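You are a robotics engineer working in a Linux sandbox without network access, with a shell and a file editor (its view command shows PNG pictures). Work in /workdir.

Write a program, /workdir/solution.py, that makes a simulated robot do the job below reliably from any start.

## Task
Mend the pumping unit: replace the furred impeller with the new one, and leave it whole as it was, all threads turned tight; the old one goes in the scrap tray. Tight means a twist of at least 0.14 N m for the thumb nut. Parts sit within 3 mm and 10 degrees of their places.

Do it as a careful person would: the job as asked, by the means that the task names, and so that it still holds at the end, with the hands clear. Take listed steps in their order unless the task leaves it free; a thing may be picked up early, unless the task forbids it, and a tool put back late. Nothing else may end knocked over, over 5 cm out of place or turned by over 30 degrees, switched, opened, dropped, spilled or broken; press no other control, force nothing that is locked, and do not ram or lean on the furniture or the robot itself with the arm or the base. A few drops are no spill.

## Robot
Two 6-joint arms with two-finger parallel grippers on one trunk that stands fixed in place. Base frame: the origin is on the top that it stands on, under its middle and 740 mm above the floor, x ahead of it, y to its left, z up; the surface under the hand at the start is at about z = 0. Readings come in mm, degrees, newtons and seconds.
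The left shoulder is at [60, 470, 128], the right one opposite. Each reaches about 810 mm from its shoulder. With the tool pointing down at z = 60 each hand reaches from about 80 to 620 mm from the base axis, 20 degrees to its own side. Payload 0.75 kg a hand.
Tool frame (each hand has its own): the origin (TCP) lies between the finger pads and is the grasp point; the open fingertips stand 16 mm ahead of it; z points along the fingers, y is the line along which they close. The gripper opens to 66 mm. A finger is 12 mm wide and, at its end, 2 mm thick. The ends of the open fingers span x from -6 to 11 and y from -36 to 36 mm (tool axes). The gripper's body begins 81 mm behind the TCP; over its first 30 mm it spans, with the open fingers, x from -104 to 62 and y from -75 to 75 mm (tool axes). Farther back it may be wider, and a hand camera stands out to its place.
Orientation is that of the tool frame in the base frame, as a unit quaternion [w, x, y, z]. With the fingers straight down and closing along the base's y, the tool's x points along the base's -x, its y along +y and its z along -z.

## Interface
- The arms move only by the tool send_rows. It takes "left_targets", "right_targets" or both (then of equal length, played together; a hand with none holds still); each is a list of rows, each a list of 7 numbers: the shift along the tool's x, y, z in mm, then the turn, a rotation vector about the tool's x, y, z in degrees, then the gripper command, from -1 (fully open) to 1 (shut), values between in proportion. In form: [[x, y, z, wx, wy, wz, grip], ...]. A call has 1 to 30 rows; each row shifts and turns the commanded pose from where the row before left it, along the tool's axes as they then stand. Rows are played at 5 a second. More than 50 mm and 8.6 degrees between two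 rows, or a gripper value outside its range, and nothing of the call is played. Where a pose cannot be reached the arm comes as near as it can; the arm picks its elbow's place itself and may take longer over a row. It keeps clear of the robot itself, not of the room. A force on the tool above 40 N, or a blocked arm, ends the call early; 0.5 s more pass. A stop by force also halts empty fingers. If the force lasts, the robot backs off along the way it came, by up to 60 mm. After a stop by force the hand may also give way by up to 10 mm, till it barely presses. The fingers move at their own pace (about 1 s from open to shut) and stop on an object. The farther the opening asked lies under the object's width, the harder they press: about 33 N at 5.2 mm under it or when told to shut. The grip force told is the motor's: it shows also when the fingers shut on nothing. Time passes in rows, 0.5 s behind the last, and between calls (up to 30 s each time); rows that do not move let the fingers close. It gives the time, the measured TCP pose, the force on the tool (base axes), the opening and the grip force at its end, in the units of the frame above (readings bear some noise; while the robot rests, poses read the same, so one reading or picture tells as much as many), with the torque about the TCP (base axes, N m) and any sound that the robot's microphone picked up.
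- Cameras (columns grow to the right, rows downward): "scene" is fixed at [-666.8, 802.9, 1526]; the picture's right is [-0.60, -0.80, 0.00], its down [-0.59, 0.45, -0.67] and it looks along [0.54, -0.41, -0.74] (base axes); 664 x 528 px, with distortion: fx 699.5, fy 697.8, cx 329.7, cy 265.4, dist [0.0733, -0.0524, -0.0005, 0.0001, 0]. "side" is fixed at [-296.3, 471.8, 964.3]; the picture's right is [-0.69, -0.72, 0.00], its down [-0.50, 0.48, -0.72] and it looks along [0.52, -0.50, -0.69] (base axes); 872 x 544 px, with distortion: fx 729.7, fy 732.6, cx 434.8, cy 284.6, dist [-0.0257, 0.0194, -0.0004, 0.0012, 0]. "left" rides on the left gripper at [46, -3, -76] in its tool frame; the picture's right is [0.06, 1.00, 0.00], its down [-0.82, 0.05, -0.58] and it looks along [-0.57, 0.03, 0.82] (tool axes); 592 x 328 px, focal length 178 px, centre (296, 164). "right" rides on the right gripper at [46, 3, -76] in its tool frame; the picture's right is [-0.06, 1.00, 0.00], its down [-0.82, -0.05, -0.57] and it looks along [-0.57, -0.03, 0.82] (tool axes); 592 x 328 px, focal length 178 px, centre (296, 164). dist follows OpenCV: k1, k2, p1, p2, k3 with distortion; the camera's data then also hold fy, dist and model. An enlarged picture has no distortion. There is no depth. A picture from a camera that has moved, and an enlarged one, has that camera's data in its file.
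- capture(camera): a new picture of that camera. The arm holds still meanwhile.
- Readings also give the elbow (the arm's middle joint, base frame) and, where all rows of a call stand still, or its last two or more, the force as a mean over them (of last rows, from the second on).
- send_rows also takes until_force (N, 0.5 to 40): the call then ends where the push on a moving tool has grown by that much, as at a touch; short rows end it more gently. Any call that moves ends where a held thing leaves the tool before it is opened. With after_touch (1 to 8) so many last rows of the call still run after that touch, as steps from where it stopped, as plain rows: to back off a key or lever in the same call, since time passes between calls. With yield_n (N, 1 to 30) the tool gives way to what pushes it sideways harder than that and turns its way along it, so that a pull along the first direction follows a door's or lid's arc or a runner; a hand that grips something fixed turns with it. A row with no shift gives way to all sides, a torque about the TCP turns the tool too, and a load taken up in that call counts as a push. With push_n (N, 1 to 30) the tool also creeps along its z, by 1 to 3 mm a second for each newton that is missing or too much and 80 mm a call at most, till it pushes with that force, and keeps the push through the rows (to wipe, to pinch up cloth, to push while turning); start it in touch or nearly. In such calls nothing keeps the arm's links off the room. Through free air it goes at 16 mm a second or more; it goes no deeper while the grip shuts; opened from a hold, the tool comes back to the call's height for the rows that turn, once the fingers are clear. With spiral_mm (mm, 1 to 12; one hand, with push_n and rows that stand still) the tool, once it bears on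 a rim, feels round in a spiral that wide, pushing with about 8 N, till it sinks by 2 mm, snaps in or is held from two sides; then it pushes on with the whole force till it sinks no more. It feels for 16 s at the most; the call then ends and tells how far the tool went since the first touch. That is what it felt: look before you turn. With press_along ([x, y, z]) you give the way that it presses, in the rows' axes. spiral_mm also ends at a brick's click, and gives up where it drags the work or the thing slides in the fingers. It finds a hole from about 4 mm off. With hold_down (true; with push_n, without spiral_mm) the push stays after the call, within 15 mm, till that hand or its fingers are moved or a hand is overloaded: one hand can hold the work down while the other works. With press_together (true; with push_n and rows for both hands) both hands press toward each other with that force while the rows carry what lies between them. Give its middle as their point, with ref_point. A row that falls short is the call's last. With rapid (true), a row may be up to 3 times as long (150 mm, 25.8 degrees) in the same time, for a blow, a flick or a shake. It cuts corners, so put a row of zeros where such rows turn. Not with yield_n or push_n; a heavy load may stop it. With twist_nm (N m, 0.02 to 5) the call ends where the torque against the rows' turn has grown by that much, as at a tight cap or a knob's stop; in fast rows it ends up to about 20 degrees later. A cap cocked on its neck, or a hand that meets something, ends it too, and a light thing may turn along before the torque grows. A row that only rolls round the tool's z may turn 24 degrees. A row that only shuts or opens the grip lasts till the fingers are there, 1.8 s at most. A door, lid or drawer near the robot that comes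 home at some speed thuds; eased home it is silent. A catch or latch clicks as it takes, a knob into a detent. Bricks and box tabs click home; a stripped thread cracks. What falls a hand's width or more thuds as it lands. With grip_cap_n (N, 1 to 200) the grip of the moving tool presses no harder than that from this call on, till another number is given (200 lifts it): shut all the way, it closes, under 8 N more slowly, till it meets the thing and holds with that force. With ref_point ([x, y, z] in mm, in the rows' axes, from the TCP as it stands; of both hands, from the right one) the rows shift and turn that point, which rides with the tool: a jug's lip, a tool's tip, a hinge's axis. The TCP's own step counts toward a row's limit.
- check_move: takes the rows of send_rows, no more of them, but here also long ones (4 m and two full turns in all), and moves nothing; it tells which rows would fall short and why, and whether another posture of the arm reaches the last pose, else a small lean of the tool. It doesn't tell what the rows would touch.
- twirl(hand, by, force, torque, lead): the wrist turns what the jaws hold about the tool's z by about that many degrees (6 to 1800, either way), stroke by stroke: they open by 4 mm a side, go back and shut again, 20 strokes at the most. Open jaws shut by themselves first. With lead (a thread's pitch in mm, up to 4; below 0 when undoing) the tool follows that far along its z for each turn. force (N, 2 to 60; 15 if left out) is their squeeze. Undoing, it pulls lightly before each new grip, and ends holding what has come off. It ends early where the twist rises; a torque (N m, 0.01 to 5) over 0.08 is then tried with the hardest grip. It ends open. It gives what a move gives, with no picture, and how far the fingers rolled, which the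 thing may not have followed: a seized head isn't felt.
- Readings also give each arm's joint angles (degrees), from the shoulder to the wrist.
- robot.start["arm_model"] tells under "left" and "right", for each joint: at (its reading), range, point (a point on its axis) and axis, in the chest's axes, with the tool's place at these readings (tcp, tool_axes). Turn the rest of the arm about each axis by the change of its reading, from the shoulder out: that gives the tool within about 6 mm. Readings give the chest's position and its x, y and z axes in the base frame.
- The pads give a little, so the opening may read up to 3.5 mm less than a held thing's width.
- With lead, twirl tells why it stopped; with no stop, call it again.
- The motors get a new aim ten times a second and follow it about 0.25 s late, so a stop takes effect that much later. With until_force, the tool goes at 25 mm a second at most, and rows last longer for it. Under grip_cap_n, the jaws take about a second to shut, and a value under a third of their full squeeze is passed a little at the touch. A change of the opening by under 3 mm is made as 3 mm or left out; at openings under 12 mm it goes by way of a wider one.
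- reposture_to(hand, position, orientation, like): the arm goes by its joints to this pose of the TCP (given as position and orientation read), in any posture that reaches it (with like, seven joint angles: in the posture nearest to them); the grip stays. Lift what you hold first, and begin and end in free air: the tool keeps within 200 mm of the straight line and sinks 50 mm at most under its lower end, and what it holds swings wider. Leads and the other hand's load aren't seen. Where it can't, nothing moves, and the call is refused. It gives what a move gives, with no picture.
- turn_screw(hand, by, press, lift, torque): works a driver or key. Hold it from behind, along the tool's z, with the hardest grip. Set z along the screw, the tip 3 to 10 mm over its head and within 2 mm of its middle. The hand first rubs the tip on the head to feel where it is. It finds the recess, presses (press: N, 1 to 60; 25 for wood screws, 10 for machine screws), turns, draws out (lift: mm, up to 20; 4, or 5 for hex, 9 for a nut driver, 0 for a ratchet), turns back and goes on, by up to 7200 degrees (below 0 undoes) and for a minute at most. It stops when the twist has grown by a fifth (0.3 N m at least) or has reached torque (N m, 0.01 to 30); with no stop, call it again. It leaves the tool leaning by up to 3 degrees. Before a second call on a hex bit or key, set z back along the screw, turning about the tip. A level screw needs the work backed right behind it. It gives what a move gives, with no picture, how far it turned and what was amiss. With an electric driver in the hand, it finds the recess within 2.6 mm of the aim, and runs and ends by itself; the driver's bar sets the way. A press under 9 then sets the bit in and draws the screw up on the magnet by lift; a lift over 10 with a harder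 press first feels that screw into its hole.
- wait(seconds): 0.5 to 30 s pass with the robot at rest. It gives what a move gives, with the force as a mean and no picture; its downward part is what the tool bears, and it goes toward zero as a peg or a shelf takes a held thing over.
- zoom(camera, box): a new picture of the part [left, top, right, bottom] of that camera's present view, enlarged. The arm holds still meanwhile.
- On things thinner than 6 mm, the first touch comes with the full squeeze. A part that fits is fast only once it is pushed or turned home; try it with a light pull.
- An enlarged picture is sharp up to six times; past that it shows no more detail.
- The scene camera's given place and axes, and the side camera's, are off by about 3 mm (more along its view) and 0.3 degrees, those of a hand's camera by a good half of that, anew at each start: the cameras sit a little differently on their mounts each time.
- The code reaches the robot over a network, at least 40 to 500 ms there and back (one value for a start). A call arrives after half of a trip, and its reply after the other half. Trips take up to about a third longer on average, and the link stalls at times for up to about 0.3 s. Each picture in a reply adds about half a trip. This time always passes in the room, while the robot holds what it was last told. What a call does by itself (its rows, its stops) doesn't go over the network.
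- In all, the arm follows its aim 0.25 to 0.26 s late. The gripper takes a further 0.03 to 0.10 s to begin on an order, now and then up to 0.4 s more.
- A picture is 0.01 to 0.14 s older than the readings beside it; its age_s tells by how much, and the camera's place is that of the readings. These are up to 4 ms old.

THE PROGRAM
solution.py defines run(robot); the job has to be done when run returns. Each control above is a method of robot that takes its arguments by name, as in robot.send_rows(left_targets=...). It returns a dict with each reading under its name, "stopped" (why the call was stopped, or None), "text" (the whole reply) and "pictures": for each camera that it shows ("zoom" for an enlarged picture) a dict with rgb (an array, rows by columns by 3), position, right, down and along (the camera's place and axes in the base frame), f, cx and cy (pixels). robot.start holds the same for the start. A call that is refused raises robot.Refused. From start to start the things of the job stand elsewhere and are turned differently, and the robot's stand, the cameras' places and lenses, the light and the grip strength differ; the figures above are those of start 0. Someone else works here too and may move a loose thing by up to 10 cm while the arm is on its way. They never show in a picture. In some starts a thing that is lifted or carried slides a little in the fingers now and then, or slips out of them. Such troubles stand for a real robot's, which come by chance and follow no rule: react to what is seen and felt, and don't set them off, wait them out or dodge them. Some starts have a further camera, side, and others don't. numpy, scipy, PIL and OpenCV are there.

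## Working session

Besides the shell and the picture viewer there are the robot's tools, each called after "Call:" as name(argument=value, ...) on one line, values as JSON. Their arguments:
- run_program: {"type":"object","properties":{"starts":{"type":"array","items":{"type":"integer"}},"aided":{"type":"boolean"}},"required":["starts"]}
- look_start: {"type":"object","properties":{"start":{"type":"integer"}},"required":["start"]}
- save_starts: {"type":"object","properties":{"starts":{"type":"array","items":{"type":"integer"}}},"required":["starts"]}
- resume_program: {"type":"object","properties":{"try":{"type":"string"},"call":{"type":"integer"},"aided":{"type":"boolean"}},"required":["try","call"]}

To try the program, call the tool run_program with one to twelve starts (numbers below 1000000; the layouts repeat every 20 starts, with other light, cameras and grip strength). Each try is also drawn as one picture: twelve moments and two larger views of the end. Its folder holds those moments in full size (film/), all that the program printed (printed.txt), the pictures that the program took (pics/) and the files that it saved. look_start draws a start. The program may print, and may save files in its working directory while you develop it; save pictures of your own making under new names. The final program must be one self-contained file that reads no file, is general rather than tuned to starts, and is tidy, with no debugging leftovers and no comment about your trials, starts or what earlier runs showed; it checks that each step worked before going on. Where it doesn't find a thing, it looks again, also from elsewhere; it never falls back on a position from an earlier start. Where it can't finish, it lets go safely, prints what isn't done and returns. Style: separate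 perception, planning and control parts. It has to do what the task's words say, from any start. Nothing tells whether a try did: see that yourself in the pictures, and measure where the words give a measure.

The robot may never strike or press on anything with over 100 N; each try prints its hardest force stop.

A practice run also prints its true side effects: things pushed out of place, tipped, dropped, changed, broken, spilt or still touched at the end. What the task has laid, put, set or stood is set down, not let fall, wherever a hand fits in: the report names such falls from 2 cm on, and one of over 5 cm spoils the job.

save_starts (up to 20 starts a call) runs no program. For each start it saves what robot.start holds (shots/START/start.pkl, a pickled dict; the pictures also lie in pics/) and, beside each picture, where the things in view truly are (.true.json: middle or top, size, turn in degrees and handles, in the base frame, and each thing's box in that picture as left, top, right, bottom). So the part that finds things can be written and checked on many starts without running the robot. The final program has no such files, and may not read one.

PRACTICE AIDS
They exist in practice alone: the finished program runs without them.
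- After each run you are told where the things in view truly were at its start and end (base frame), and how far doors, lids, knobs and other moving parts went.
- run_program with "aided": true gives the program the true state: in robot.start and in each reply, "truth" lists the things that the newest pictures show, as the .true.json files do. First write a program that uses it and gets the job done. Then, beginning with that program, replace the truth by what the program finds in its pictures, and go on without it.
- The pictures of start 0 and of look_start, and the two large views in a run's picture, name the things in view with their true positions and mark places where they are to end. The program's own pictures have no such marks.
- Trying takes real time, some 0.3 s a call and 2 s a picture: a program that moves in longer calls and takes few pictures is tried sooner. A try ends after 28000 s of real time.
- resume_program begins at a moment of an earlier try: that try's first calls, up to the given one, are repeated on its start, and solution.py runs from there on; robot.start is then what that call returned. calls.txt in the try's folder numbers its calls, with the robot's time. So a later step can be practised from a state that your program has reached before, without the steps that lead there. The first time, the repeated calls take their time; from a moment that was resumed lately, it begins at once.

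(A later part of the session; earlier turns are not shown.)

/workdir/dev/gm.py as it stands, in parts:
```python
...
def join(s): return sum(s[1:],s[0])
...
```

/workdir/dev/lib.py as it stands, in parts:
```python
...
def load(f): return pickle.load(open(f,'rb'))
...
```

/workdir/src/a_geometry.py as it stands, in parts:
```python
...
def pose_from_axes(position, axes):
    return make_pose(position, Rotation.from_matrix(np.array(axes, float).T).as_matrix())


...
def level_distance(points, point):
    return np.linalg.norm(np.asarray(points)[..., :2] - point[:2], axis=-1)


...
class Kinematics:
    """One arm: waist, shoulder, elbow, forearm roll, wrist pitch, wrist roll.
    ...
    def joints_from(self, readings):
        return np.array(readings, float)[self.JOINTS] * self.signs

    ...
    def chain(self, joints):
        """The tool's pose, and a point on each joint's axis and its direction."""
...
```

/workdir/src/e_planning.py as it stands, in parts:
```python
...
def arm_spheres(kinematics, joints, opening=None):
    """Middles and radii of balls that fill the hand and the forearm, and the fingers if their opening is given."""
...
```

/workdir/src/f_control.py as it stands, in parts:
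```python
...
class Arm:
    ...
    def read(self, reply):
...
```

```bash
cd /workdir; sed -n 330,600p src/g_job.py; cat dev/x5.py; cat dev/x4.py; cat dev/build.sh
```

```text
# ----------------------------------------------------------------------------
# Control: the repair
# ----------------------------------------------------------------------------

WRIST_SWING = 160.0
STROKE_LEAD = 0.71  # mm that the nut travels in one stroke
TIGHT, WELL_TIGHT = 0.19, 0.27  # N m, beyond the wrist's own friction
SEARCH = [(0, 0, 0), (0, 0, 0), (1.2, 0, 3), (-1.2, 0, -3), (0, 1.2, -3), (0, -1.2, 3), (2.2, 0, 6), (-2.2, 0, -6)]
ATTEMPTS = 5


class Repair:
    """The steps of the job. Each can be tried again from wherever it left the parts."""

    def __init__(self, robot):
        things = make_things()
        self.strainer, self.cover, self.nut, self.old, self.new, self.tray = things
        self.bench = Bench(robot, things)
        self.key_yaw = None  # of the shaft's square

    @property
    def arm(self):
        return self.bench.main

    def steps(self):
        return [
            ("look the table over", self.survey),
            ("take off the strainer", partial(self.remove, self.strainer)),
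            ("take off the inlet cover", partial(self.remove, self.cover)),
            ("take off the thumb nut", partial(self.remove, self.nut)),
            ("put the furred impeller in the scrap tray", self.scrap),
            ("fit the new impeller", partial(self.refit, self.new)),
            ("screw the thumb nut tight", partial(self.refit, self.nut)),
            ("put on the inlet cover", partial(self.refit, self.cover)),
            ("put on the strainer", partial(self.refit, self.strainer)),
        ]

    def attempt(self, step):
        """Tries a step till it works; tells whether it did."""
        for number in range(ATTEMPTS):
            try:
                if number:
                    self.bench.clear_hands()
                step()
                return True
            except (Trouble, self.bench.robot.Refused) as trouble:
                print(f"Trouble: {trouble}.")
        return False

    def withdraw(self):
        self.bench.clear_hands()
        for arm in self.bench.arms:
            self.bench.rest(arm)

    def survey(self):
        self.bench.survey()
        for part in (self.strainer, self.cover, self.nut, self.old):
            part.pose = self.on_pump(part.seat)
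        self.bench.find(self.tray)
        self.bench.find(self.new)

    def on_pump(self, height, yaw=None):
        return upright(self.bench.pump[:3, 3] + UP * height, yaw_of(self.bench.pump) if yaw is None else yaw)

    def outward_yaw(self, like=None):
        """The tool's yaw over the pump with the wrist least rolled, up to quarter turns from `like`."""
        yaw = self.arm.model.outward_yaw(self.bench.pump[:3, 3])
        return yaw if like is None else yaw + wrap(like - yaw, 90)

    def inspect(self, part):
        """Looks for the part on the pump from just above; tells whether it is there."""
        bench, guess = self.bench, self.on_pump(part.seat, yaw_of(part.pose))
        if level_distance(self.arm.pose[:3, 3], guess[:3, 3]) > 10 or abs(self.arm.pose[2, 3] - part.seat - 70) > 40:
            bench.hover(bench.use(self.arm), part, part.grasp(self.outward_yaw(), pose=guess))
        bench.sight_pump(part.bulk(guess))
        view = self.arm.look(part.bulk(guess), 14)
        fit = measure_on_pump(view, part, guess)
        if not fit.good:
            return False
        if part.lost and (fit.share < 0.7 or part.streaked and not is_right_way_round(view, part, fit.pose)):
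            return False
        part.pose, part.lost = fit.pose, False
        return True

    def trace(self, part):
        """Finds a part that fell."""
        if part.lost and not (level_distance(part.place, self.bench.pump[:3, 3]) < 60 and self.inspect(part)):
            self.bench.recover(part)

    # Taking apart

    def remove(self, part):
        self.trace(part)
        if not part.lies_about:
            self.take_off(part)
            self.bench.park(self.arm, [self.arm])

    def take_off(self, part):
        bench, arm = self.bench, self.bench.use(self.arm)
        bench.hover(arm, part, part.grasp(self.outward_yaw()))
        self.inspect(part)
        if part is self.old and self.key_yaw is None:
            self.key_yaw = yaw_of(part.pose)
        part.pose = self.on_pump(part.seat if part.is_home else part.place[2], yaw_of(part.pose))
        if part is self.nut:
            self.unscrew()
        else:
            tool = part.grasp(self.outward_yaw(yaw_of(part.pose) + 45 if part.keyed else None))
            bench.hover(arm, part, tool)
            bench.grip(arm, part, tool)
        gripped = arm.pose
        arm.move(shifted(gripped, UP * 8), step=2, touching=True)
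        if arm.pose[2, 3] < gripped[2, 3] + 4:
            if not arm.strain(shifted(gripped, UP * max(4, part.entry - part.place[2])), 36, 2):
                bench.let_go(arm)
                raise Trouble(f"the {part.name} doesn't come off")
        arm.move(at_height(gripped, max(arm.pose[2, 3], gripped[2, 3] + part.mouth + 8 - part.place[2])), step=5)

    def regrip_nut(self, height, wrist, force=200):
        arm, nut = self.arm, self.nut
        if arm.held:
            arm.relax()
            arm.release()
            arm.set_opening(nut.gape)
        arm.roll(wrist - arm.joints[5])
        arm.estimate_aim()
        nut.pose = self.on_pump(height)
        self.bench.grip(arm, nut, nut.grasp(yaw_of(arm.pose)), force, tolerance=1.3)

    def unscrew(self):
        arm, nut = self.arm, self.nut
        start = nut.place[2]
        for stroke in range(14):
            height = min(start + stroke * STROKE_LEAD, nut.entry - 2)
            self.regrip_nut(height, WRIST_SWING)
            if stroke == 0:
                arm.roll(-30, step=4)
            arm.roll(-WRIST_SWING - arm.joints[5], advance=-STROKE_LEAD)
            if height > nut.entry - 4.5:
                before = arm.pose
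                arm.move(shifted(before, UP * 5), step=2, touching=True)
                if arm.pose[2, 3] > before[2, 3] + 2.8:
                    return
        self.bench.let_go(arm)
        raise Trouble("the thumb nut doesn't come off")

    def scrap(self):
        bench, old, tray = self.bench, self.old, self.tray

        def into_tray(arm, hold):
            return bench.table.best_release(arm.model, old, hold, tray.place + UP * tray.floor, tray)

        self.trace(old)
        if not old.lies_about:
            self.take_off(old)
            if into_tray(self.arm, self.arm.hold) is None:
                bench.park(self.arm, bench.arms)
        arm = self.arm
        if not arm.held:
            bench.find(old)
            if tray.holds(old):
                return
            arm = bench.pick_up_anyhow(old, sorted(bench.arms, key=lambda arm: level_distance(tray.place, arm.model.shoulder)))
        bench.find(tray, arm)
        pose = into_tray(arm, arm.hold)
        if pose is None or not bench.set_down(arm, pose):
            raise Trouble("the hand can't get into the scrap tray")
        bench.find(tray, arm)
        bench.find(old, arm)
        if not tray.holds(old):
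            raise Trouble("the furred impeller isn't in the scrap tray")

    # Putting together

    def refit(self, part):
        fell = part.lost
        self.trace(part)
        if part.lies_about or not fell:
            self.remove(part)
            self.bench.fetch(part)
            self.enter(part)
        if part is self.nut:
            self.screw_on()
        else:
            self.press_home(part)

    def home_yaw(self, part):
        """How the held part is to be turned on the pump."""
        in_hand = yaw_of(self.arm.held_pose) - yaw_of(self.arm.pose)
        if part.keyed:
            return self.outward_yaw(self.key_yaw - in_hand) + in_hand
        return self.outward_yaw() + WRIST_SWING + in_hand if part is self.nut else yaw_of(self.bench.pump)

    def enter(self, part):
        """Lowers the held part into line with the shaft."""
        arm = self.arm
        for x, y, turn in SEARCH:
            arm.travel(self.on_pump(part.mouth + 8, self.home_yaw(part)) @ inverse(arm.hold))
            self.bench.measure_hold(arm)
            self.bench.sight_pump(part.bulk(arm.held_pose))
            tool = shifted(self.on_pump(0, self.home_yaw(part) + turn), [x, y, 0]) @ inverse(arm.hold)
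            arm.move(shifted(tool, UP * (part.mouth + 4)), step=6)
            arm.come_down(shifted(tool, UP * (part.mouth + 1.5)), 0.7)
            arm.move(shifted(tool, UP * (part.entry - 6)), step=2, touching=True)
            if arm.held_pose[2, 3] < part.entry or arm.strain(shifted(tool, UP * part.entry), 15, 2):
                return
            arm.move(shifted(tool, UP * (part.mouth + 8)), step=4)
        raise Trouble(f"the {part.name} doesn't go on")

    def press_home(self, part):
        bench, arm = self.bench, self.arm
        for _ in range(3):
            if not arm.held:
                bench.grip(arm, part, part.grasp(yaw_of(arm.pose)))
            tool = at_height(arm.pose, arm.pose[2, 3] + part.seat - arm.held_pose[2, 3])
            arm.move(shifted(tool, UP * -2), step=3, touching=True)
            arm.strain(shifted(tool, UP * (-4 if part.keyed else -10)), 32, 3)
            bench.let_go(arm)
            if not self.inspect(part):
                part.lost = True
                break
            if part.is_home:
                return
        raise Trouble(f"the {part.name} doesn't go home")

    def screw_on(self):
        arm, nut = self.arm, self.nut
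        start, idle = nut.entry - 2.3 if arm.held else nut.place[2], []
        for stroke in range(14):
            if stroke or not arm.held:
                self.regrip_nut(max(start - stroke * STROKE_LEAD, nut.seat), -WRIST_SWING, force=22)
            if not arm.roll(WRIST_SWING - arm.joints[5], step=8, advance=STROKE_LEAD, twist_nm=0.1):
                idle.append(arm.twist)
                continue
            self.bench.let_go(arm)
            if self.inspect(nut) and nut.is_home and self.tighten(np.median(idle or [0.05])):
                return
        if arm.held:
            self.bench.let_go(arm)
        raise Trouble("the thumb nut doesn't get tight")

    def tighten(self, idle):
        """Turns the nut in small steps till it is well tight or the fingers slip; tells whether it is tight."""
        arm = self.arm
        self.regrip_nut(self.nut.seat, -60)
        start, last, most = arm.pose, 0.0, 0.0
        while most < WELL_TIGHT and arm.joints[5] < 40 and level_distance(arm.pose[:3, 3], start[:3, 3]) < 1.5:
            arm.roll(2.5)
            twist = arm.twist - idle
            last, most = twist, max(most, (last + twist) / 2)
        self.bench.let_go(arm)
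        return most > TIGHT


def run(robot):
    repair = Repair(robot)
    steps = repair.steps()
    while steps and repair.attempt(steps[0][1]):
        steps.pop(0)
    repair.attempt(repair.withdraw)
    print("Not done: " + "; ".join(name for name, _ in steps) + "." if steps else "The pump is mended.")
# practice only: lets each part fall on the pump and recovers it
def peek(bench, point, label):
    cam = 'side' if 'side' in bench.robot.start['pictures'] else 'scene'
    v = View(bench.robot.start['pictures'][cam]); bench.robot.zoom(camera=cam, box=v.box_around(point[None], 75)); log('PEEK', label)
_open = Arm.set_opening
def set_opening(self, opening):
    if sys._getframe(1).f_code.co_name == 'lay_down':
        peek(STATE['rep'].bench, self.pose[:3, 3], 'before'); _open(self, opening); peek(STATE['rep'].bench, self.pose[:3, 3], 'after')
    else: _open(self, opening)
Arm.set_opening = set_opening
def tumble(rep, part, rng):
    b, arm = rep.bench, rep.arm
    def carry():
        rep.trace(part)
        b.fetch(part) if part.lies_about else rep.take_off(part)
        off = heading(rng.uniform(0, 360)) * rng.uniform(8, 25 + part.radius)
        arm.travel(shifted(rep.on_pump(rng.uniform(195, 230), rep.outward_yaw() + yaw_of(arm.held_pose) - yaw_of(arm.pose)), off) @ inverse(arm.hold))
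        log('DROPPED', part.name, off); arm.release(); part.lost = True; arm.set_opening(part.gape); arm.shut()
    ok = rep.attempt(carry) and rep.attempt(lambda: rep.trace(part))
    b.fixed_views(); log('RESULT', part.name, ok, true_of(part.name)); print('RESULT', part.name, ok); return ok
ATTEMPTS = 2
PLAN = {'strainer': 0, 'inlet cover': 1, 'thumb nut': 3, 'furred impeller': 1, 'new impeller': 1}
def _run(robot):
    rng = np.random.default_rng(int(robot.start['pictures']['scene']['rgb'].astype(int).sum()))
    rep = STATE['rep'] = Repair(robot); rep.survey()
    for part in (rep.strainer, rep.cover, rep.nut, rep.old, rep.new):
        if all(tumble(rep, part, rng) for _ in range(PLAN[part.name])): rep.attempt(lambda: rep.remove(part))
        else: break
        if STATE['t'] > 2300: break
# practice only: opens the fingers now and then while a part is carried, to exercise the recovery
DROP = dict(left=3, rate=0.008, rng=None, only=None)
_send = Arm.send
def send(self, rows, **options):
    free = sys._getframe(2).f_code.co_name == 'move' and not sys._getframe(2).f_locals['touching']
    if free and self.held and not self.held.lost and DROP['left'] and len(rows) > 5 and (DROP['only'] is None or self.held.name in DROP['only']):
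        k = int(DROP['rng'].exponential(1 / DROP['rate']))
        if k < len(rows) - 4:
            DROP['left'] -= 1
            if k: _send(self, rows[:k])
            wide = 1 - 2 * min(66, self.span + 8) / 66; z = [0.0] * 6
            self.robot.send_rows(**{f"{self.side}_targets": [[*map(float, np.array(rows[k]) / 2), wide], [*z, wide], [*z, wide], [*z, wide]]})
            self.read(self.robot.send_rows(**{f"{self.side}_targets": [[*z, 1.0]] * 6}))
            log('DROPPED', self.held.name, brief(self.held_pose), 'opening', self.opening)
            self.aim = self.joints
            _send(self, [np.zeros(6)])
            raise Trouble('dev: it did not fall')
    return _send(self, rows, **options)
Arm.send = send
_run0 = _run
def _run(robot):
    DROP['rng'] = np.random.default_rng(int(robot.start['pictures']['scene']['rgb'].astype(int).sum()) + 1)
    _run0(robot)
#!/bin/bash
cd /workdir; cat src/*.py > solution.py; [ "$1" = dev ] && cat dev/hooks.py $2 >> solution.py; python3 -m py_compile solution.py && wc -l solution.py
```

```bash
cd /workdir; cat dev/hooks.py; cat dev/L; cat dev/rec.py; ls; ls tries 2>/dev/null | tail -12
```

```text
# ---- development hooks (not part of the final program) ----
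import pickle, time, traceback, sys, os
np.set_printoptions(precision=1, suppress=True, linewidth=170)
LOG = open('log.txt', 'w'); REC = []; STATE = dict(n=0, t=0, truth={}, depth=0, fits=[])
def log(*a): print(f"{STATE['n']:4d} {STATE['t']:6.1f}", ' ' * STATE['depth'], *a, file=LOG, flush=True)
class Spy:
    def __init__(s, robot): s.r = robot; s.start = robot.start; s.Refused = robot.Refused; s.keep('start', {}, robot.start)
    def keep(s, name, k, r):
        r2 = dict(r); r2['pictures'] = {c: {**p, 'rgb': cv2.imencode('.png', p['rgb'])[1]} for c, p in r['pictures'].items()}
        REC.append((name, k, r2)); STATE['t'] = r.get('t', STATE['t'])
        if r['pictures']: STATE['truth'] = {t['name']: t for t in r.get('truth', [])}; STATE['pic'] = STATE['n']
    def __getattr__(s, name):
        def call(**k):
            r = getattr(s.r, name)(**k); STATE['n'] += 1; s.keep(name, k, r)
            extra = [l for l in r['text'].split('\n') if not l.startswith(('right_', 'left_', 'chest', 't:', 'stops so far', 'left joints', 'right joints'))] if name == 'send_rows' else []
            if extra: log('!!', ' | '.join(extra)[:300])
            return r
        return call
def brief(x):
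    if isinstance(x, np.ndarray) and x.shape == (4, 4): return f"<{x[0,3]:.1f} {x[1,3]:.1f} {x[2,3]:.1f} y{yaw_of(x):.1f} t{tilt_of(x):.1f}>"
    if isinstance(x, Fit): return f"{brief(x.pose)} {x.share:.2f}/{x.count}"
    if isinstance(x, Thing): return x.name
    if isinstance(x, Arm): return x.side
    if isinstance(x, (float, np.floating)): return f'{x:.2f}'
    if isinstance(x, np.ndarray) and x.ndim > 1: return '.'
    if isinstance(x, (int, str, bool, type(None), np.ndarray, np.bool_)): return str(x)
    return '.'
def trace(cls, names, after=None):
    for name in names:
        if not hasattr(cls, name): continue
        def wrapper(self, *a, _f=getattr(cls, name), _n=name, **k):
            if not after: log(_n, *map(brief, a)); STATE['depth'] += 1
            try: r = _f(self, *a, **k)
            except Exception as e:
                log(_n, 'raised', repr(e)); raise
            finally:
                if not after: STATE['depth'] -= 1
            if after: log(_n, after(self, a, r))
            return r
        setattr(cls, name, wrapper)
def armstate(arm, a, r):
    e = f"err {-difference(arm.model.within_reach(a[0]), arm.pose)}" if a and isinstance(a[0], np.ndarray) and a[0].shape == (4, 4) else ' '.join(map(brief, a))
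    return f"{arm.side[0]} {e} at {brief(arm.pose)} F{arm.force} tw {arm.twist:.2f} o {arm.opening:.1f} q6 {arm.joints[5]:.0f} {'' if r is None else r}"
trace(Arm, ['move', 'settle', 'shut', 'relax', 'roll', 'strain', 'set_opening'], armstate)
trace(Table, ['likely_falls'], lambda s, a, r: ' '.join(map(str, r)))
trace(Table, ['best_pinch'], lambda s, a, r: r and f'{brief(r[0])} w{r[1]:.0f} slant {angle_between(-r[0][:3,2], a[1].pose[:3,2]):.0f}')
trace(Table, ['best_righting'], lambda s, a, r: r is not None and f'{brief(r)} part {brief(r @ a[2])}')
trace(Bench, [n for n, f in vars(Bench).items() if callable(f) and n not in ('__init__', 'use', 'arm_for', 'rest')])
trace(Repair, [n for n, f in vars(Repair).items() if callable(f) and n not in ('__init__', 'on_pump', 'outward_yaw', 'home_yaw', 'steps', 'attempt', 'trace')])
def true_of(name):
    t = STATE['truth'].get(name)
    return '' if t is None or 'centre' not in t else f"TRUE {t['centre'][:2]} z{t['foot_top_z'][0]} y{t['yaw']} t{t['tilt']}"
_best_fit = best_fit
def best_fit(fits):
    r = _best_fit(fits)
    if sys._getframe(1).f_code.co_name == 'pinch': p = sys._getframe(1).f_locals['part']; log('* refit', brief(r), 'moved', p.middle(r.pose) - p.middle(p.pose))
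    return r
def spy_fit(name):
    f = globals()[name]
    def wrapper(view, *a, **k):
        STATE['in'] = STATE.get('in', 0) + 1
        try: r = f(view, *a, **k)
        finally: STATE['in'] -= 1
        if not STATE['in']:
            thing = a[0] if a and isinstance(a[0], Thing) else None
            if name == 'measure': log('* pump top off by', transform(r.pose, UP * 170) - transform(a[1], UP * 170), brief(r)[-20:])
            else: log('*', name, *map(brief, a[:2]), '->', brief(r), true_of(thing.name if thing else 'strainer'))
            STATE['fits'].append(dict(fn=name, n=STATE.get('pic'), cam=view.pose.copy(), f=view.focal, grey=view.grey, thing=thing and thing.name, args=[x for x in a if isinstance(x, (np.ndarray, list, float))],
                pose=getattr(r, 'pose', r), share=getattr(r, 'share', 1), truth=STATE['truth'], blocked=np.packbits(view.blocked), fingers=STATE.get('fingers')))
        return r
    globals()[name] = wrapper
for _n in [n for n in list(globals()) if n.startswith('measure') and n not in ('measure_mount', 'measure_body')] + ['find_pump']: spy_fit(_n)
_look = Arm.look
def look(self, *a, **k):
    STATE['fingers'] = (self.pose, self.opening); return _look(self, *a, **k)
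Arm.look = look
SNAPS = {}
def snapshot(rep, label):
    b = rep.bench
    if b.table is None: return
    arms = {a.side: {**{k: copy.deepcopy(v) for k, v in vars(a).items() if isinstance(v, (np.ndarray, float, int))}, 'model': dict(vars(a.model)), 'held': a.held and a.held.name} for a in b.arms}
    SNAPS[STATE['n']] = dict(label=label, arms=arms, things={t.name: (copy.deepcopy(t.pose), t.lost) for t in b.things}, key_yaw=rep.key_yaw, main=b.main.side, table=(b.table.pump.copy(), np.packbits(b.table.bare)), leaflet=b.table.leaflet)
for _n in ('trace', 'remove', 'scrap', 'refit', 'enter', 'press_home', 'screw_on', 'tighten', 'unscrew'):
    def _w(self, *a, _f=getattr(Repair, _n), _n=_n):
        snapshot(self, ' '.join([_n, *map(brief, a)])); return _f(self, *a)
    setattr(Repair, _n, _w)
def restore(robot, run, n):
    d = pickle.load(open(f'/workdir/runs/{run}/rec.pkl', 'rb')); start = d['rec'][0][2]; s = d['snaps'][n]
    robot.start = {**start, 'pictures': {c: {**p, 'rgb': cv2.imdecode(p['rgb'], 1)} for c, p in start['pictures'].items()}}
    REC[:] = [d['rec'][0]] + [None] * n; STATE['n'] = n
    rep = Repair(robot); b = rep.bench; named = {t.name: t for t in b.things}
    for name, (pose, lost) in s['things'].items(): named[name].pose, named[name].lost = pose, lost
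    for a in b.arms:
        v = dict(s['arms'][a.side]); a.model = copy.copy(a.nominal); vars(a.model).update(v.pop('model')); a.held = named.get(v.pop('held')); vars(a).update(v)
    b.main, b.helper = sorted(b.arms, key=lambda a: a.side != s['main']); rep.key_yaw = s['key_yaw']
    b.table = Table(s['table'][0], b.things); b.table.bare = np.unpackbits(s['table'][1])[:b.table.bare.size].reshape(b.table.bare.shape).astype(bool); b.table.leaflet = s.get('leaflet'); b.table.learn([])
    log('resumed at', s['label']); return rep
def go_on(rep, first):
    steps = rep.steps()[first:]
    while steps and rep.attempt(steps[0][1]): steps.pop(0)
    rep.attempt(rep.withdraw); print('left:', [n for n, _ in steps])
_run = run
def run(robot):
    t0 = time.time()
    try: _run(Spy(robot))
    except Exception: log(traceback.format_exc()); print(traceback.format_exc()[-600:])
    finally:
        pickle.dump(dict(rec=REC, fits=STATE['fits'], snaps=SNAPS), open('rec.pkl', 'wb'))
        print('calls', STATE['n'], 'sim', STATE['t'], 'real', round(time.time() - t0), 'cpu', round(time.process_time()))
#!/bin/bash
# L runglob from to [grep-v pattern]
grep -v '^ \[' /workdir/runs/$1/log.txt | awk -v a=$2 -v b=$3 '$1>=a && $1<=b' | sed 's/stops so far: [0-9]*, the hardest at [0-9]* N//' | grep -v "!! *$\|set_opening\|relax\|sight_pump\|measure_hold\|let_go${4:+\|$4}" | sed 's/  */ /g' | cut -c1-150
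import re,sys,glob
for f in sorted(glob.glob(f'runs/{sys.argv[1]}/log.txt'),key=lambda s:int(re.search(r'start(\d+)',s)[1])):
    print('==',f[5:-8]); out=[]; last=None
    for l in open(f):
        w=l.split()
        if len(w)<3: continue
        if 'DROPPED' in l:
            if out: print(' '.join(out))
            out=[w[0],w[3][:5]+':']
        m=re.search(r'measure_fallen.*-> <(\S+) (\S+) (\S+) y\S+ t(\S+)> (\S+) *(?:TRUE \[(\S+), (\S+)\] z(\S+) y\S+ t(\S+))?',l)
        if m: last=(w[0],m)
        if ' turn_up ' in l and 'raised' not in l and last:
            n,m=last; s=f"[{n} z{float(m[3]):.0f} t{float(m[4]):.0f} {m[5]}"+(f" T {float(m[6]):.0f},{float(m[7]):.0f} z{float(m[8]):.0f} t{m[9]}]" if m[6] else ']')
            out.append(s)
        if 'best_pinch <' in l: m=re.search(r't(\S+)> (w\S+) slant (\S+)',l); out.append(f'{m[2]} L{180-float(m[1]):.0f} s{m[3]}')
        if 'best_righting <' in l: out.append('->'+re.search(r't(\d+)\S*>$',l.strip())[1])
        m=re.search(r' (recover|take_off|fetch) raised Trouble\(.(.*).\)',l)
        if m: out.append('!'+m[2].split(' ',1)[1].replace('inlet cover','').replace('thumb nut','').replace('furred impeller','').replace('strainer','').replace('new impeller','').strip()[:14])
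        if 'RESULT' in l: out.append('= '+l.split('RESULT')[1].strip().split(' ',1)[1].replace('cover ','').replace('nut ','').replace('impeller ',''))
    print(' '.join(out))
__pycache__
dev
pics
runs
shots
solution.py
src
start0
```

```bash
cd /workdir; python3 dev/rec.py '045_*' | cut -c1-170 | head -150
```

```text
== 045_start2
63 inlet: [91 z28 t179 0.92/209 T 391,-327 z0 t180] w20 L39 s140 ->75 [128 z27 t180 0.92/209 T 382,-50 z0 t180] w20 L40 s140 ->75 [160 z24 t180 0.91/207 T 294,366 z0 t180
== 045_start3
64 inlet: [92 z24 t180 0.89/200 T -71,52 z0 t180] w20 L40 s140 [124 z24 t180 0.88/199 T -71,52 z0 t180] w20 L40 s140 = False TRUE [-71.0, 52.0] z0.0 y92.0 t180
== 045_start5
66 inlet: = True TRUE [40.0, 237.0] z0.0 y-66.0 t0
156 thumb: [199 z154 t38 0.88/120 T 140,33 z143 t36] w21 L22 s20 !fingers missed !is nowhere to  = False TRUE [139.0, 34.0] z143.0 y-136.0 t31
== 045_start6
77 inlet: = True TRUE [517.0, 22.0] z0.0 y-86.0 t0
160 thumb: [187 z8 t89 0.99/80 T 306,-16 z-3 t90] w24 L41 s126 ->25 = True TRUE [128.0, 210.0] z0.0 y11.0 t0
241 thumb: [259 z160 t88 1.00/124 T 287,117 z141 t91] w12 L2 s90 ->90 [290 z1 t90 0.93/108 T 125,203 z-3 t90] w21 L10 s80 ->25 = True TRUE [117.0, 200.0] z0.0 y-179.0 t18
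340 thumb: [359 z11 t89 0.94/89 T 211,108 z0 t90] w12 L20 s90 ->90 [391 z12 t92 1.00/78 T 122,205 z-4 t90] w21 L12 s80 ->25 = True TRUE [120.0, 200.0] z0.0 y-96.0 t0
441 furre: [468 z20 t136 0.99/104 T -26,81 z-19 t135] w52 L52 s170 ->110 !slipped out of = True TRUE [69.0, 162.0] z0.0 y-123.0 t0
516 new: [529 z16 t179 0.95/88] w52 L40 s140 !fingers missed [556 z23 t178 1.00/72 T 383,-30 z0 t180] w52 L42 s140 ->95 [588 z23 t136 0.99/95 T 291,381 z-19 t135] w52 L46
== 045_start28
76 inlet: [92 z6 t120 0.43/107 T 411,-27 z0 t180] w20 L39 s140 ->75 [125 z25 t180 0.93/212] w20 L40 s140 ->75 = True TRUE [438.0, -173.0] z0.0 y171.0 t0
219 thumb: [235 z20 t0 0.00/0 T 213,15 z142 t71] w12 L22 s90 ->90 [265 z11 t89 0.92/90 T 435,-322 z-4 t90] w21 L39 s50 ->15 = True TRUE [437.0, -323.0] z0.0 y-56.0 t0
309 thumb: [350 z20 t0 0.00/0 T 190,14 z140 t90] w21 L9 s80 ->30 = True TRUE [422.0, -26.0] z0.0 y-99.0 t0
409 thumb: [430 z12 t90 0.99/122 T 115,38 z-3 t90] w21 L34 s120 ->85 [465 z16 t93 0.95/119 T 150,222 z-3 t90] w21 L43 s50 ->20 = True TRUE [147.0, 217.0] z0.0 y102.0 t0
534 furre: = True TRUE [76.0, 90.0] z0.0 y-90.0 t0
566 new: [580 z140 t133 0.44/46 T 562,-75 z0 t180] w52 L4 s150 !fingers missed [601 z-8 t0 0.00/0 T 562,-75 z0 t180] w52 L5 s130 !fingers missed = False TRUE [562.0, -75.
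== 045_start30
64 inlet: = True TRUE [357.0, 375.0] z0.0 y-133.0 t0
194 thumb: [213 z156 t88 1.00/99 T 186,87 z142 t90] w12 L15 s90 ->90 [243 z13 t89 0.93/74 T 403,4 z-3 t90] w21 L13 s80 ->25 [276 z14 t177 0.93/119 T 85,262 z0 t180] w21 L
```

```bash
cd /workdir; grep -h '!!' runs/045_*/log.txt | sed 's/^ *[0-9]* *[0-9.]* *//' | sed 's/[0-9.-]\+/N/g' | sort | uniq -c | sort -rn | cut -c1-330 | head -20; grep -l "robot's body" runs/*/log.txt
```

```text
     80 !! left hand out of reach, approached as far as the arm can: row N (row N: the arm would meet the robot's body; short by N mm and N degrees)
     12 !! heard: pop
     10 !! heard: thud
      2 !! left hand out of reach, approached as far as the arm can: row N (row N: joint N at its end (N is at the shoulder); short by N mm and N degrees)
      1 !! stopped in row N (left hand): the force on the tool passed its limit at N N (the readings are from after the stop); the commanded pose is now the measured one
      1 !! heard: thud | stopped in row N (left hand): the held thing left the tool; the commanded pose is now the measured one
runs/042_start1/log.txt
runs/042_start8/log.txt
runs/042_start9/log.txt
runs/045_start2/log.txt
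runs/045_start3/log.txt
runs/045_start30/log.txt
runs/045_start6/log.txt
```

```bash
cd /workdir; dev/L 045_start3 90 150 | head -70; python3 - <<'E'
import pickle
d=pickle.load(open('runs/045_start3/rec.pkl','rb'))
for i,(n,k,r) in enumerate(d['rec']):
    if "robot's body" in r.get('text',''):
        print(i,n,[x for x in r.keys()]); print(r['text'][:900]); print(r['stopped']); break
E
```

```text
 90 236.4 !! left hand out of reach, approached as far as the arm can: row 1 (row 1: the arm would meet the robot's body; short by 8.0 mm and 7.0 degr
 90 236.4 move l err [42.9 34.2 68.8 -0.3 -0.6 77.4] at <-35.3 91.2 299.8 y-102.6 t179.4> F[0.4 1.3 0.1] tw -0.01 o 65.9 q6 -1 
 91 237.4 !! left hand out of reach, approached as far as the arm can: row 1 (row 1: the arm would meet the robot's body; short by 15.0 mm and 7.0 deg
 91 237.4 move l err [ 42.9 34.2 183.4 -0.3 -0.6 77.4] at <-35.3 91.2 299.8 y-102.6 t179.4> F[ 0.3 1.3 -1.1] tw 0.02 o 65.9 q6 -1 
 91 237.4 examine left inlet cover <-78.1 57.0 24.6 y180.0 t179.7>
 92 237.4 * measure_fallen inlet cover <-78.1 57.0 24.6 y180.0 t179.7> -> <-78.7 56.3 24.2 y-180.0 t179.5> 0.89/200 TRUE [-71.0, 52.0] z0.0 y92.0 t180
 92 237.4 turn_up inlet cover
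 92 237.4 best_pinch <-88.2 82.3 30.0 y-180.0 t140.5> w20 slant 140
 92 237.4 pinch left inlet cover <-88.2 82.3 30.0 y-180.0 t140.5> 20.00
 94 253.5 !! left hand out of reach, approached as far as the arm can: row 1 (row 1: the arm would meet the robot's body; short by 11.0 mm and 7.0 deg
 94 253.5 move l err [78.3 8.8 68.4 -0.1 -0.8 77.3] at <-35.4 91.1 299.4 y-102.6 t179.3> F[ 1.5 3.7 -2.6] tw 0.01 o 28.9 q6 -1 
 95 254.5 !! left hand out of reach, approached as far as the arm can: row 1 (row 1: the arm would meet the robot's body; short by 16.0 mm and 5.0 deg
 95 254.5 move l err [ 78.3 8.8 238.6 -26.8 32.5 73.9] at <-35.4 91.1 299.4 y-102.6 t179.3> F[ 0.3 3. -1.6] tw 0.00 o 28.9 q6 -1 
 96 254.5 * refit <-78.7 56.4 24.3 y180.0 t179.6> 0.89/201 moved [-0.1 0.1 -0.3]
 97 256.6 !! left hand out of reach, approached as far as the arm can: row 1 (row 1: the arm would meet the robot's body; short by 5.0 mm and 2.0 degr
 98 257.5 !! left hand out of reach, approached as far as the arm can: row 1 (row 1: the arm would meet the robot's body; short by 6.0 mm and 2.0 degr
 98 257.5 move l err [ 65.3 8. 253.7 -26.9 32.5 73.7] at <-35.6 90.5 299.0 y-102.8 t179.2> F[-1.3 -4.4 5.2] tw 0.03 o 28.9 q6 -1 
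 99 259.0 !! left hand out of reach, approached as far as the arm can: row 3 (row 3: the arm would meet the robot's body; short by 3.0 mm and 1.0 degr
 100 259.9 !! left hand out of reach, approached as far as the arm can: row 1 (row 1: the arm would meet the robot's body; short by 3.0 mm and 1.0 deg
 101 260.8 !! left hand out of reach, approached as far as the arm can: row 1 (row 1: the arm would meet the robot's body; short by 4.0 mm and 1.0 deg
 101 260.8 move l err [ 52.5 8.2 268.6 -26.9 32.3 73.6] at <-35.7 90.7 298.6 y-102.9 t179.0> F[ 0.2 -1.4 2.4] tw -0.02 o 28.9 q6 -1 
 102 261.7 !! left hand out of reach, approached as far as the arm can: row 1 (row 1: the arm would meet the robot's body; short by 39.0 mm and 3.0 de
 103 262.6 !! left hand out of reach, approached as far as the arm can: row 1 (row 1: the arm would meet the robot's body; short by 43.0 mm and 3.0 de
 104 263.5 !! left hand out of reach, approached as far as the arm can: row 1 (row 1: the arm would meet the robot's body; short by 33.0 mm and 2.0 de
 105 264.4 !! left hand out of reach, approached as far as the arm can: row 1 (row 1: the arm would meet the robot's body; short by 30.0 mm and 2.0 de
 106 265.3 !! left hand out of reach, approached as far as the arm can: row 1 (row 1: the arm would meet the robot's body; short by 41.0 mm and 3.0 de
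 107 266.2 !! left hand out of reach, approached as far as the arm can: row 1 (row 1: the arm would meet the robot's body; short by 32.0 mm and 2.0 de
 107 266.2 settle l err [ 52.5 8.2 268.2 -26.9 32.3 73.6] at <-35.7 90.7 298.2 y-102.9 t179.0> F[-0.4 -0.7 2.2] tw -0.02 o 28.9 q6 -1 
 108 267.9 !! left hand out of reach, approached as far as the arm can: row 3 (row 3: joint 5 at its end (1 is at the shoulder); short by 11.0 mm and 
 112 293.8 move l err [ 53.4 -12.2 326.9 -29.3 31.4 61.3] at <-33.6 70.3 355.3 y-113.2 t172.9> F[-0.8 -4.1 2.5] tw -0.01 o 28.9 q6 11 
 114 296.8 shut l 25 at <-33.8 70.5 355.5 y-113.5 t172.9> F[-1.8 -5.3 3.8] tw 0.07 o 0.0 q6 11 
 115 298.1 move raised Refused('row 1 steps farther than a row can; nothing moved')
 115 298.1 pinch raised Refused('row 1 steps farther than a row can; nothing moved')
 115 298.1 turn_up raised Refused('row 1 steps farther than a row can; nothing moved')
 115 298.1 recover raised Refused('row 1 steps farther than a row can; nothing moved')
 115 298.1 clear_hands
 115 298.1 recover inlet cover
 115 298.1 find inlet cover
 115 298.1 look_for_fallen left inlet cover [-78.8 56.4 0. ]
 117 300.5 !! left hand out of reach, approached as far as the arm can: row 1 (row 1: the arm would meet the robot's body; short by 20.0 mm and 3.0 de
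 117 300.5 move l err [ 35.8 -12.8 52.2 -3.3 -6.2 -4.9] at <-33.4 72.0 357.2 y-113.5 t172.9> F[ 2.1 6.7 -8.6] tw -0.02 o 66.0 q6 11 
 118 300.5 likely_falls [-79. 59. 7.] [ -93. -130. 7.] [ -65. -102. 7.]
 118 300.5 examine left inlet cover <-79.0 59.0 -5.2 y-0.0 t0.0>
 119 300.5 * measure_fallen inlet cover <-79.0 59.0 -5.2 y-0.0 t0.0> -> <-77.3 56.9 30.2 y179.8 t176.3> 0.88/199 TRUE [-71.0, 52.0] z0.0 y92.0 t180
 119 300.5 examine left inlet cover <-93.0 -130.0 -5.2 y-0.0 t0.0>
 120 300.5 * measure_fallen inlet cover <-93.0 -130.0 -5.2 y-0.0 t0.0> -> <-72.3 -99.3 19.5 y-92.6 t132.3> 0.55/143 TRUE [-71.0, 52.0] z0.0 y92.0 t180
 120 300.5 examine left inlet cover <-65.0 -102.0 -5.2 y-0.0 t0.0>
 121 300.5 * measure_fallen inlet cover <-65.0 -102.0 -5.2 y-0.0 t0.0> -> <-74.8 -97.3 25.9 y-179.6 t121.2> 0.58/151 TRUE [-71.0, 52.0] z0.0 y92.0 t18
 122 334.1 !! left hand out of reach, approached as far as the arm can: row 1 (row 1: the arm would meet the robot's body; short by 12.0 mm and 7.0 de
 122 334.1 move l err [ 45.2 15. 128. -7. -3.2 66.5] at <-33.0 72.0 359.0 y-113.4 t172.8> F[ 0.3 -1.1 0.5] tw -0.02 o 66.0 q6 11 
 123 335.1 !! left hand out of reach, approached as far as the arm can: row 1 (row 1: the arm would meet the robot's body; short by 21.0 mm and 8.0 de
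 123 335.1 move l err [ 45.2 15.1 241.4 -7. -3.2 66.5] at <-33.0 72.1 359.0 y-113.4 t172.8> F[-0.9 -0.6 0.8] tw -0.00 o 66.0 q6 11 
 123 335.1 examine left inlet cover <-77.9 56.2 25.8 y179.8 t176.3>
 124 335.1 * measure_fallen inlet cover <-77.9 56.2 25.8 y179.8 t176.3> -> <-78.4 56.2 24.4 y179.9 t179.7> 0.88/199 TRUE [-71.0, 52.0] z0.0 y92.0 t180
 124 335.1 turn_up inlet cover
 124 335.1 best_pinch <-99.6 38.4 29.9 y150.3 t140.3> w20 slant 140
 124 335.1 pinch left inlet cover <-99.6 38.4 29.9 y150.3 t140.3> 20.00
 126 351.0 !! left hand out of reach, approached as far as the arm can: row 1 (row 1: the arm would meet the robot's body; short by 9.0 mm and 7.0 deg
 126 351.0 move l err [ 88.4 20.2 126.1 -8.2 -1.3 96.2] at <-33.4 71.3 357.1 y-113.4 t172.7> F[-0.1 -0.8 0.2] tw -0.05 o 28.9 q6 11 
 127 352.0 !! left hand out of reach, approached as far as the arm can: row 1 (row 1: the arm would meet the robot's body; short by 16.0 mm and 6.0 de
 127 352.0 move l err [ 88.4 20.3 296.5 -21.8 40.8 89.2] at <-33.4 71.4 357.2 y-113.4 t172.7> F[ 0.4 -0.9 -0.9] tw -0.04 o 28.9 q6 11 
 128 352.0 * refit <-78.5 55.9 24.5 y179.9 t179.6> 0.88/199 moved [-0.1 -0.3 -0.2]
 129 354.1 !! left hand out of reach, approached as far as the arm can: row 1 (row 1: the arm would meet the robot's body; short by 5.0 mm and 2.0 deg
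 130 355.1 !! left hand out of reach, approached as far as the arm can: row 1 (row 1: the arm would meet the robot's body; short by 6.0 mm and 2.0 deg
 130 355.1 move l err [ 77.3 27. 312.1 -21.8 40.8 89.2] at <-33.5 71.5 357.4 y-113.4 t172.7> F[-0.1 -0.9 -0.7] tw 0.00 o 28.9 q6 11 
 131 356.2 !! left hand out of reach, approached as far as the arm can: row 1 (row 1: the arm would meet the robot's body; short by 3.0 mm and 1.0 deg
 132 357.1 !! left hand out of reach, approached as far as the arm can: row 1 (row 1: the arm would meet the robot's body; short by 4.0 mm and 1.0 deg
 133 358.0 !! left hand out of reach, approached as far as the arm can: row 1 (row 1: the arm would meet the robot's body; short by 4.0 mm and 1.0 deg
 133 358.0 move l err [ 66.2 33.5 327.7 -21.8 40.8 89.2] at <-33.5 71.6 357.6 y-113.4 t172.7> F[ 0.2 -1.4 -0.5] tw -0.01 o 28.9 q6 11 
 134 358.9 !! left hand out of reach, approached as far as the arm can: row 1 (row 1: the arm would meet the robot's body; short by 37.0 mm and 5.0 de
85 send_rows ['stopped', 'text', 't', 'left_position', 'left_orientation', 'left_contact_force', 'left_ft_torque', 'left_opening', 'left_finger_force', 'left_joint angles', 'left_elbow', 'left hand out of reach, approached as far as the arm can', 'right_position', 'right_orientation', 'right_contact_force', 'right_ft_torque', 'right_opening', 'right_finger_force', 'right_joint angles', 'right_elbow', "left joints allow a turn about the tool's z of", 'chest position', 'chest axes', 'truth', 'pictures']
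t: 199.4
left_position: [-35.5, 79.9, 297.6]
left_orientation: [0.024, 0.78, 0.625, -0.007]
left_contact_force: [2.8, 10.8, -7.1]
left_ft_torque: [-0.23, 0.04, 0.05]
left_opening: 65.9
left_finger_force: 0.0
left_joint angles: [104.6, 8.8, 0.0, 65.4, -1.7, 103.5, 1.4]
left_elbow: [34.1, 369.1, 415.1]
left hand out of reach, approached as far as the arm can: row 8 (row 8: the arm would meet the robot's body; short by 32.0 mm and 5.0 degrees)
right_position: [243.4, -474.2, 325.1]
right_orientation: [-0.011, -0.009, 0.999, 0.029]
right_contact_force: [0.5, 0.6, 1.1]
right_ft_torque: [0.02, 0.03, -0.02]
right_opening: 66.0
right_finger_force: 0.1
right_joint angles: [-4.8, -28.8, 0.0, 98.4, 3.4, 112.0, -4.7]
right_elbow: [-32.2, -462.1, 420.0]
left joints allow a turn about the tool's z of: [0.0, -170.0]
chest position: [0.0, -0.1, 128.2]
chest axes: [[1.0, 0.0, 0.0], [0.0, 1.0, 0.0], [0.0,
None
```

```bash
cd /workdir; for r in 042_start1 042_start8 042_start9 045_start2 045_start6 045_start30; do echo == $r; grep -A1 "robot's body" runs/$r/log.txt | grep -v '^--' | head -4 | sed 's/hand out of reach, approached as far as the arm can//; s/  */ /g' | cut -c1-170; done; python3 - <<'E'
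import pickle,glob,numpy as np
for r in '042_start1 042_start8 042_start9 045_start2 045_start6 045_start30'.split():
    d=pickle.load(open(f'runs/{r}/rec.pkl','rb'))
    for i,(n,k,x) in enumerate(d['rec']):
        if "robot's body" in x.get('text',''):
            s='left' if 'left_targets' in k else 'right'
            print(r,i,s,x[s+'_position'],x[s+'_joint angles']); break
E
```

```text
== 042_start1
 227 471.0 !! left : row 7 (row 7: the arm would meet the robot's body; short by 15.0 mm and 4.0 degrees)
 227 471.0 move l err [ 1.4 0. 39.5 4.7 -10.2 0. ] at <174.6 531.3 98.5 y26.4 t139.8> F[ 1.1 -0.2 3.2] tw -0.05 o 50.9 q6 1 
 229 472.0 !! left : row 1 (row 1: the arm would meet the robot's body; short by 6.0 mm and 1.0 degrees)
 229 472.0 move l err [ 13.4 6. 48.8 4.7 -10.2 0. ] at <174.5 531.3 98.2 y26.4 t139.8> F[ 0.9 -0.7 3.7] tw 0.03 o 50.9 q6 1 
== 042_start8
 747 2150.7 !! left : row 13 (row 13: the arm would meet the robot's body; short by 14.0 mm and 6.0 degrees)
 747 2150.7 move l err [-1.1 -1.7 16.4 4.7 -1.9 -3.5] at <217.5 389.4 72.4 y-55.4 t135.6> F[-0.8 -1.2 6.1] tw -0.07 o 62.0 q6 111 
 749 2151.9 !! left : row 1 (row 1: the arm would meet the robot's body; short by 6.0 mm and 0.0 degrees)
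 749 2151.9 move l err [-7. 14.7 28.6 4.5 -1.9 -3.5] at <217.4 389.2 72.2 y-55.3 t135.5> F[-1.5 -1.4 5.3] tw -0.02 o 62.0 q6 111 
== 042_start9
 715 2537.9 !! left : row 2 (row 2: the arm would meet the robot's body; short by 4.0 mm and 0.0 degrees)
 715 2537.9 move l err [ -6.7 -17.2 9.4 0.1 0.1 -0. ] at <128.1 343.9 40.8 y60.4 t123.2> F[-1.7 -1.7 4.1] tw -0.05 o 62.0 q6 -161 
 716 2538.9 !! left : row 1 (row 1: the arm would meet the robot's body; short by 16.0 mm and 3.0 degrees)
 717 2539.9 !! left : row 1 (row 1: the arm would meet the robot's body; short by 7.0 mm and 1.0 degrees)
== 045_start2
 166 524.5 !! left : row 2 (row 2: the arm would meet the robot's body; short by 4.0 mm and 0.0 degrees)
 166 524.5 move l err [-10. -0.2 12.3 -1.4 0. 1.5] at <249.5 346.4 57.7 y177.3 t140.1> F[-1.8 -3.7 5.3] tw 0.51 o 28.6 q6 69 
 258 873.3 !! left : row 11 (row 11: the arm would meet the robot's body; short by 7.0 mm and 3.0 degrees)
 258 873.3 move l err [-0.4 2.5 15.2 -5.2 2.2 6.3] at <233.9 408.4 75.7 y-166.3 t143.0> F[-1.4 2.3 6.3] tw 0.08 o 28.2 q6 81 
== 045_start6
 467 1218.1 !! left : row 1 (row 1: the arm would meet the robot's body; short by 18.0 mm and 0.0 degrees)
 467 1218.1 move l err [ 0.3 0.3 114.4 0.4 -0.2 0.5] at <-28.6 80.8 216.8 y150.5 t179.5> F[-0.5 -1.3 4.1] tw 0.03 o 66.1 q6 109 
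 471 1232.2 !! left : row 1 (row 1: the arm would meet the robot's body; short by 23.0 mm and 3.0 degrees)
 471 1232.2 move l err [46.8 2.6 0.8 0.7 -0.2 6.8] at <-31.7 80.1 231.8 y149.2 t179.3> F[ 2. 8.9 -4.3] tw -0.00 o 61.0 q6 109 
== 045_start30
 283 701.8 !! left : row 4 (row 4: the arm would meet the robot's body; short by 4.0 mm and 0.0 degrees)
 283 701.8 move l err [-5.7 0.2 8.4 -0.1 -0.3 0.5] at <75.6 258.7 27.6 y163.6 t142.5> F[-2.3 -0.5 5. ] tw 0.04 o 29.7 q6 44 
 316 793.7 !! left : row 4 (row 4: the arm would meet the robot's body; short by 6.0 mm and 0.0 degrees)
 316 793.7 move l err [ 1.9 1.9 4.7 -0.1 0.1 -0.1] at <99.6 273.9 39.2 y43.7 t148.3> F[ 0.6 -0.2 5.2] tw -0.02 o 30.1 q6 -56 
042_start1 227 left [176.8, 519.9, 101.6] [-25.8, -6.9, 0.0, 134.6, 1.7, 94.4, -0.6]
042_start8 747 left [228.2, 398.4, 74.2] [-28.7, -32.5, 0.0, 164.3, 54.3, 62.3, -111.1]
042_start9 715 left [132.5, 343.6, 36.4] [89.6, 12.4, 0.0, 137.1, -21.2, 83.6, 160.6]
045_start2 166 left [248.3, 331.6, 55.4] [61.1, -26.1, 0.0, 161.7, -63.0, 33.5, -68.8]
045_start6 467 left [-26.8, 86.8, 216.2] [102.3, 6.6, 0.0, 84.1, 0.8, 89.5, -108.4]
045_start30 283 left [71.6, 265.1, 25.4] [121.8, -6.1, 0.0, 151.9, -46.3, 54.5, -43.9]
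```

```bash
cd /workdir; sed -n 1,25p dev/t41.py; cat > dev/t42.py <<'E'
import pickle,numpy as np,sys,glob
exec(''.join(open(f).read() for f in sorted(glob.glob('src/*.py'))))
np.set_printoptions(precision=0,suppress=True,linewidth=170)
for r in '042_start1 042_start8 042_start9 045_start2 045_start3 045_start6 045_start30'.split():
    d=pickle.load(open(f'runs/{r}/rec.pkl','rb')); st=d['rec'][0][2]; last=-9
    chest=pose_from_axes(st['chest position'],st['chest axes'])
    for i,(n,k,x) in enumerate(d['rec']):
        if "robot's body" in x.get('text',''):
            if i-last>6:
                s='left' if 'left_targets' in k else 'right'
                K=Kinematics(st['arm_model'][s],chest); j=K.joints_from(x[s+'_joint angles'])
                m,ra=arm_spheres(K,j,x[s+'_opening']); tool,p,_=K.chain(j)
                b=level_distance(m,K.points[0])-ra; o=level_distance(m,np.zeros(3))-ra
                print(r,i,'base',b.min().round(),b.argmin(),m[b.argmin()][2].round(),'mast',o.min().round(),o.argmin(),m[o.argmin()][2].round(),'elbow',j[2].round(),'wrist-sh',np.linalg.norm(p[4]-K.shoulder).round(), 'waist',K.points[0])
            last=i
E
python3 dev/t42.py
```

```text
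# replans a pinch from a recorded fit
import sys; sys.path.insert(0,'dev')
from lib import *
def state(run,n):
    d=load(f'runs/{run}/rec.pkl'); st=d['rec'][0][2]; chest=pose_from_axes(st['chest position'],st['chest axes'])
    s=d['snaps'][max(k for k in d['snaps'] if k<=n)]; th=make_things(); named={t.name:t for t in th}
    for name,(pose,lost) in s['things'].items(): named[name].pose,named[name].lost=pose,lost
    K=[]
    for side in sorted(('left','right'),key=lambda a:a!=s['main']):
        k=Kinematics(st['arm_model'][side],chest); vars(k).update(s['arms'][side]['model']); K.append(k)
    T=Table(s['table'][0],th); T.bare=np.unpackbits(s['table'][1])[:T.bare.size].reshape(T.bare.shape).astype(bool); T.leaflet=s['leaflet']
    f=[f for f in d['fits'] if f['n']<=n and f['fn']=='measure_fallen' and f['share']>.7][-1]; part=named[f['thing']]; part.pose=T.rested(part,Fit(f['pose']),f['cam'][:3,3]).pose; part.lost=True; T.learn([])
    return T,K,part
def describe(T,k,part):
    t=time.process_time(); plan=T.best_pinch(k,part)
    if not plan: return 'None'
    tool,w=plan; hold=inverse(tool)@part.pose; pts=transform(tool,finger_points(pinch_opening(w))); rt=T.best_righting(k,part,hold)
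    return f"w{w:.1f} lean {lean_of(tool):.0f} slope {tool[2,1]:.2f} room {min(g(pts).min() for g in T.gauges(part)):.1f} at {part.middle(hold)} -> {-1 if rt is None else tilt_of(rt@hold):.0f} L{-1 if rt is None else lean_of(rt):.0f} {None if rt is None else rt[:2,3]} {None if rt is None else k.reaching(rt).round()} {time.process_time()-t:.0f}s"
if __name__=='__main__':
  for a in sys.argv[1:]:
    run,ns=a.split(':')
    for n in ns.split(','):
        T,K,part=state(run,int(n)); print(run,n,part.name[:5],part.middle(part.pose)-T.pump[:3,3],'t%.0f'%tilt_of(part.pose),describe(T,K[0],part),flush=True)
042_start1 227 base 73.0 17 360.0 mast 502.0 17 360.0 elbow 135.0 wrist-sh 287.0 waist [ 60. 470.  80.]
042_start8 747 base -23.0 17 333.0 mast 413.0 13 92.0 elbow 164.0 wrist-sh 141.0 waist [ 60. 470.  80.]
042_start9 715 base 104.0 7 32.0 mast 173.0 4 144.0 elbow 137.0 wrist-sh 276.0 waist [ 60. 470.  80.]
042_start9 740 base -17.0 17 357.0 mast 262.0 4 247.0 elbow 149.0 wrist-sh 216.0 waist [ 60. 470.  80.]
045_start2 166 base -40.0 17 338.0 mast 322.0 6 132.0 elbow 162.0 wrist-sh 154.0 waist [ 60. 470.  80.]
045_start2 258 base -39.0 16 296.0 mast 360.0 2 112.0 elbow 164.0 wrist-sh 144.0 waist [ 60. 470.  80.]
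045_start2 289 base 6.0 17 341.0 mast 309.0 2 79.0 elbow 156.0 wrist-sh 182.0 waist [ 60. 470.  80.]
045_start3 85 base 175.0 17 448.0 mast 29.0 2 406.0 elbow 65.0 wrist-sh 539.0 waist [ 60. 470.  80.]
045_start3 117 base 208.0 17 458.0 mast 26.0 6 455.0 elbow 39.0 wrist-sh 588.0 waist [ 60. 470.  80.]
045_start6 467 base 169.0 17 418.0 mast 43.0 9 271.0 elbow 84.0 wrist-sh 487.0 waist [ 60. 470.  80.]
045_start6 488 base 184.0 17 414.0 mast 40.0 0 300.0 elbow 80.0 wrist-sh 500.0 waist [ 60. 470.  80.]
045_start30 283 base 50.0 17 333.0 mast 209.0 6 98.0 elbow 152.0 wrist-sh 204.0 waist [ 60. 470.  80.]
045_start30 316 base -3.0 17 342.0 mast 274.0 12 30.0 elbow 157.0 wrist-sh 180.0 waist [ 60. 470.  80.]
045_start30 345 base -26.0 17 340.0 mast 279.0 12 35.0 elbow 160.0 wrist-sh 163.0 waist [ 60. 470.  80.]
```

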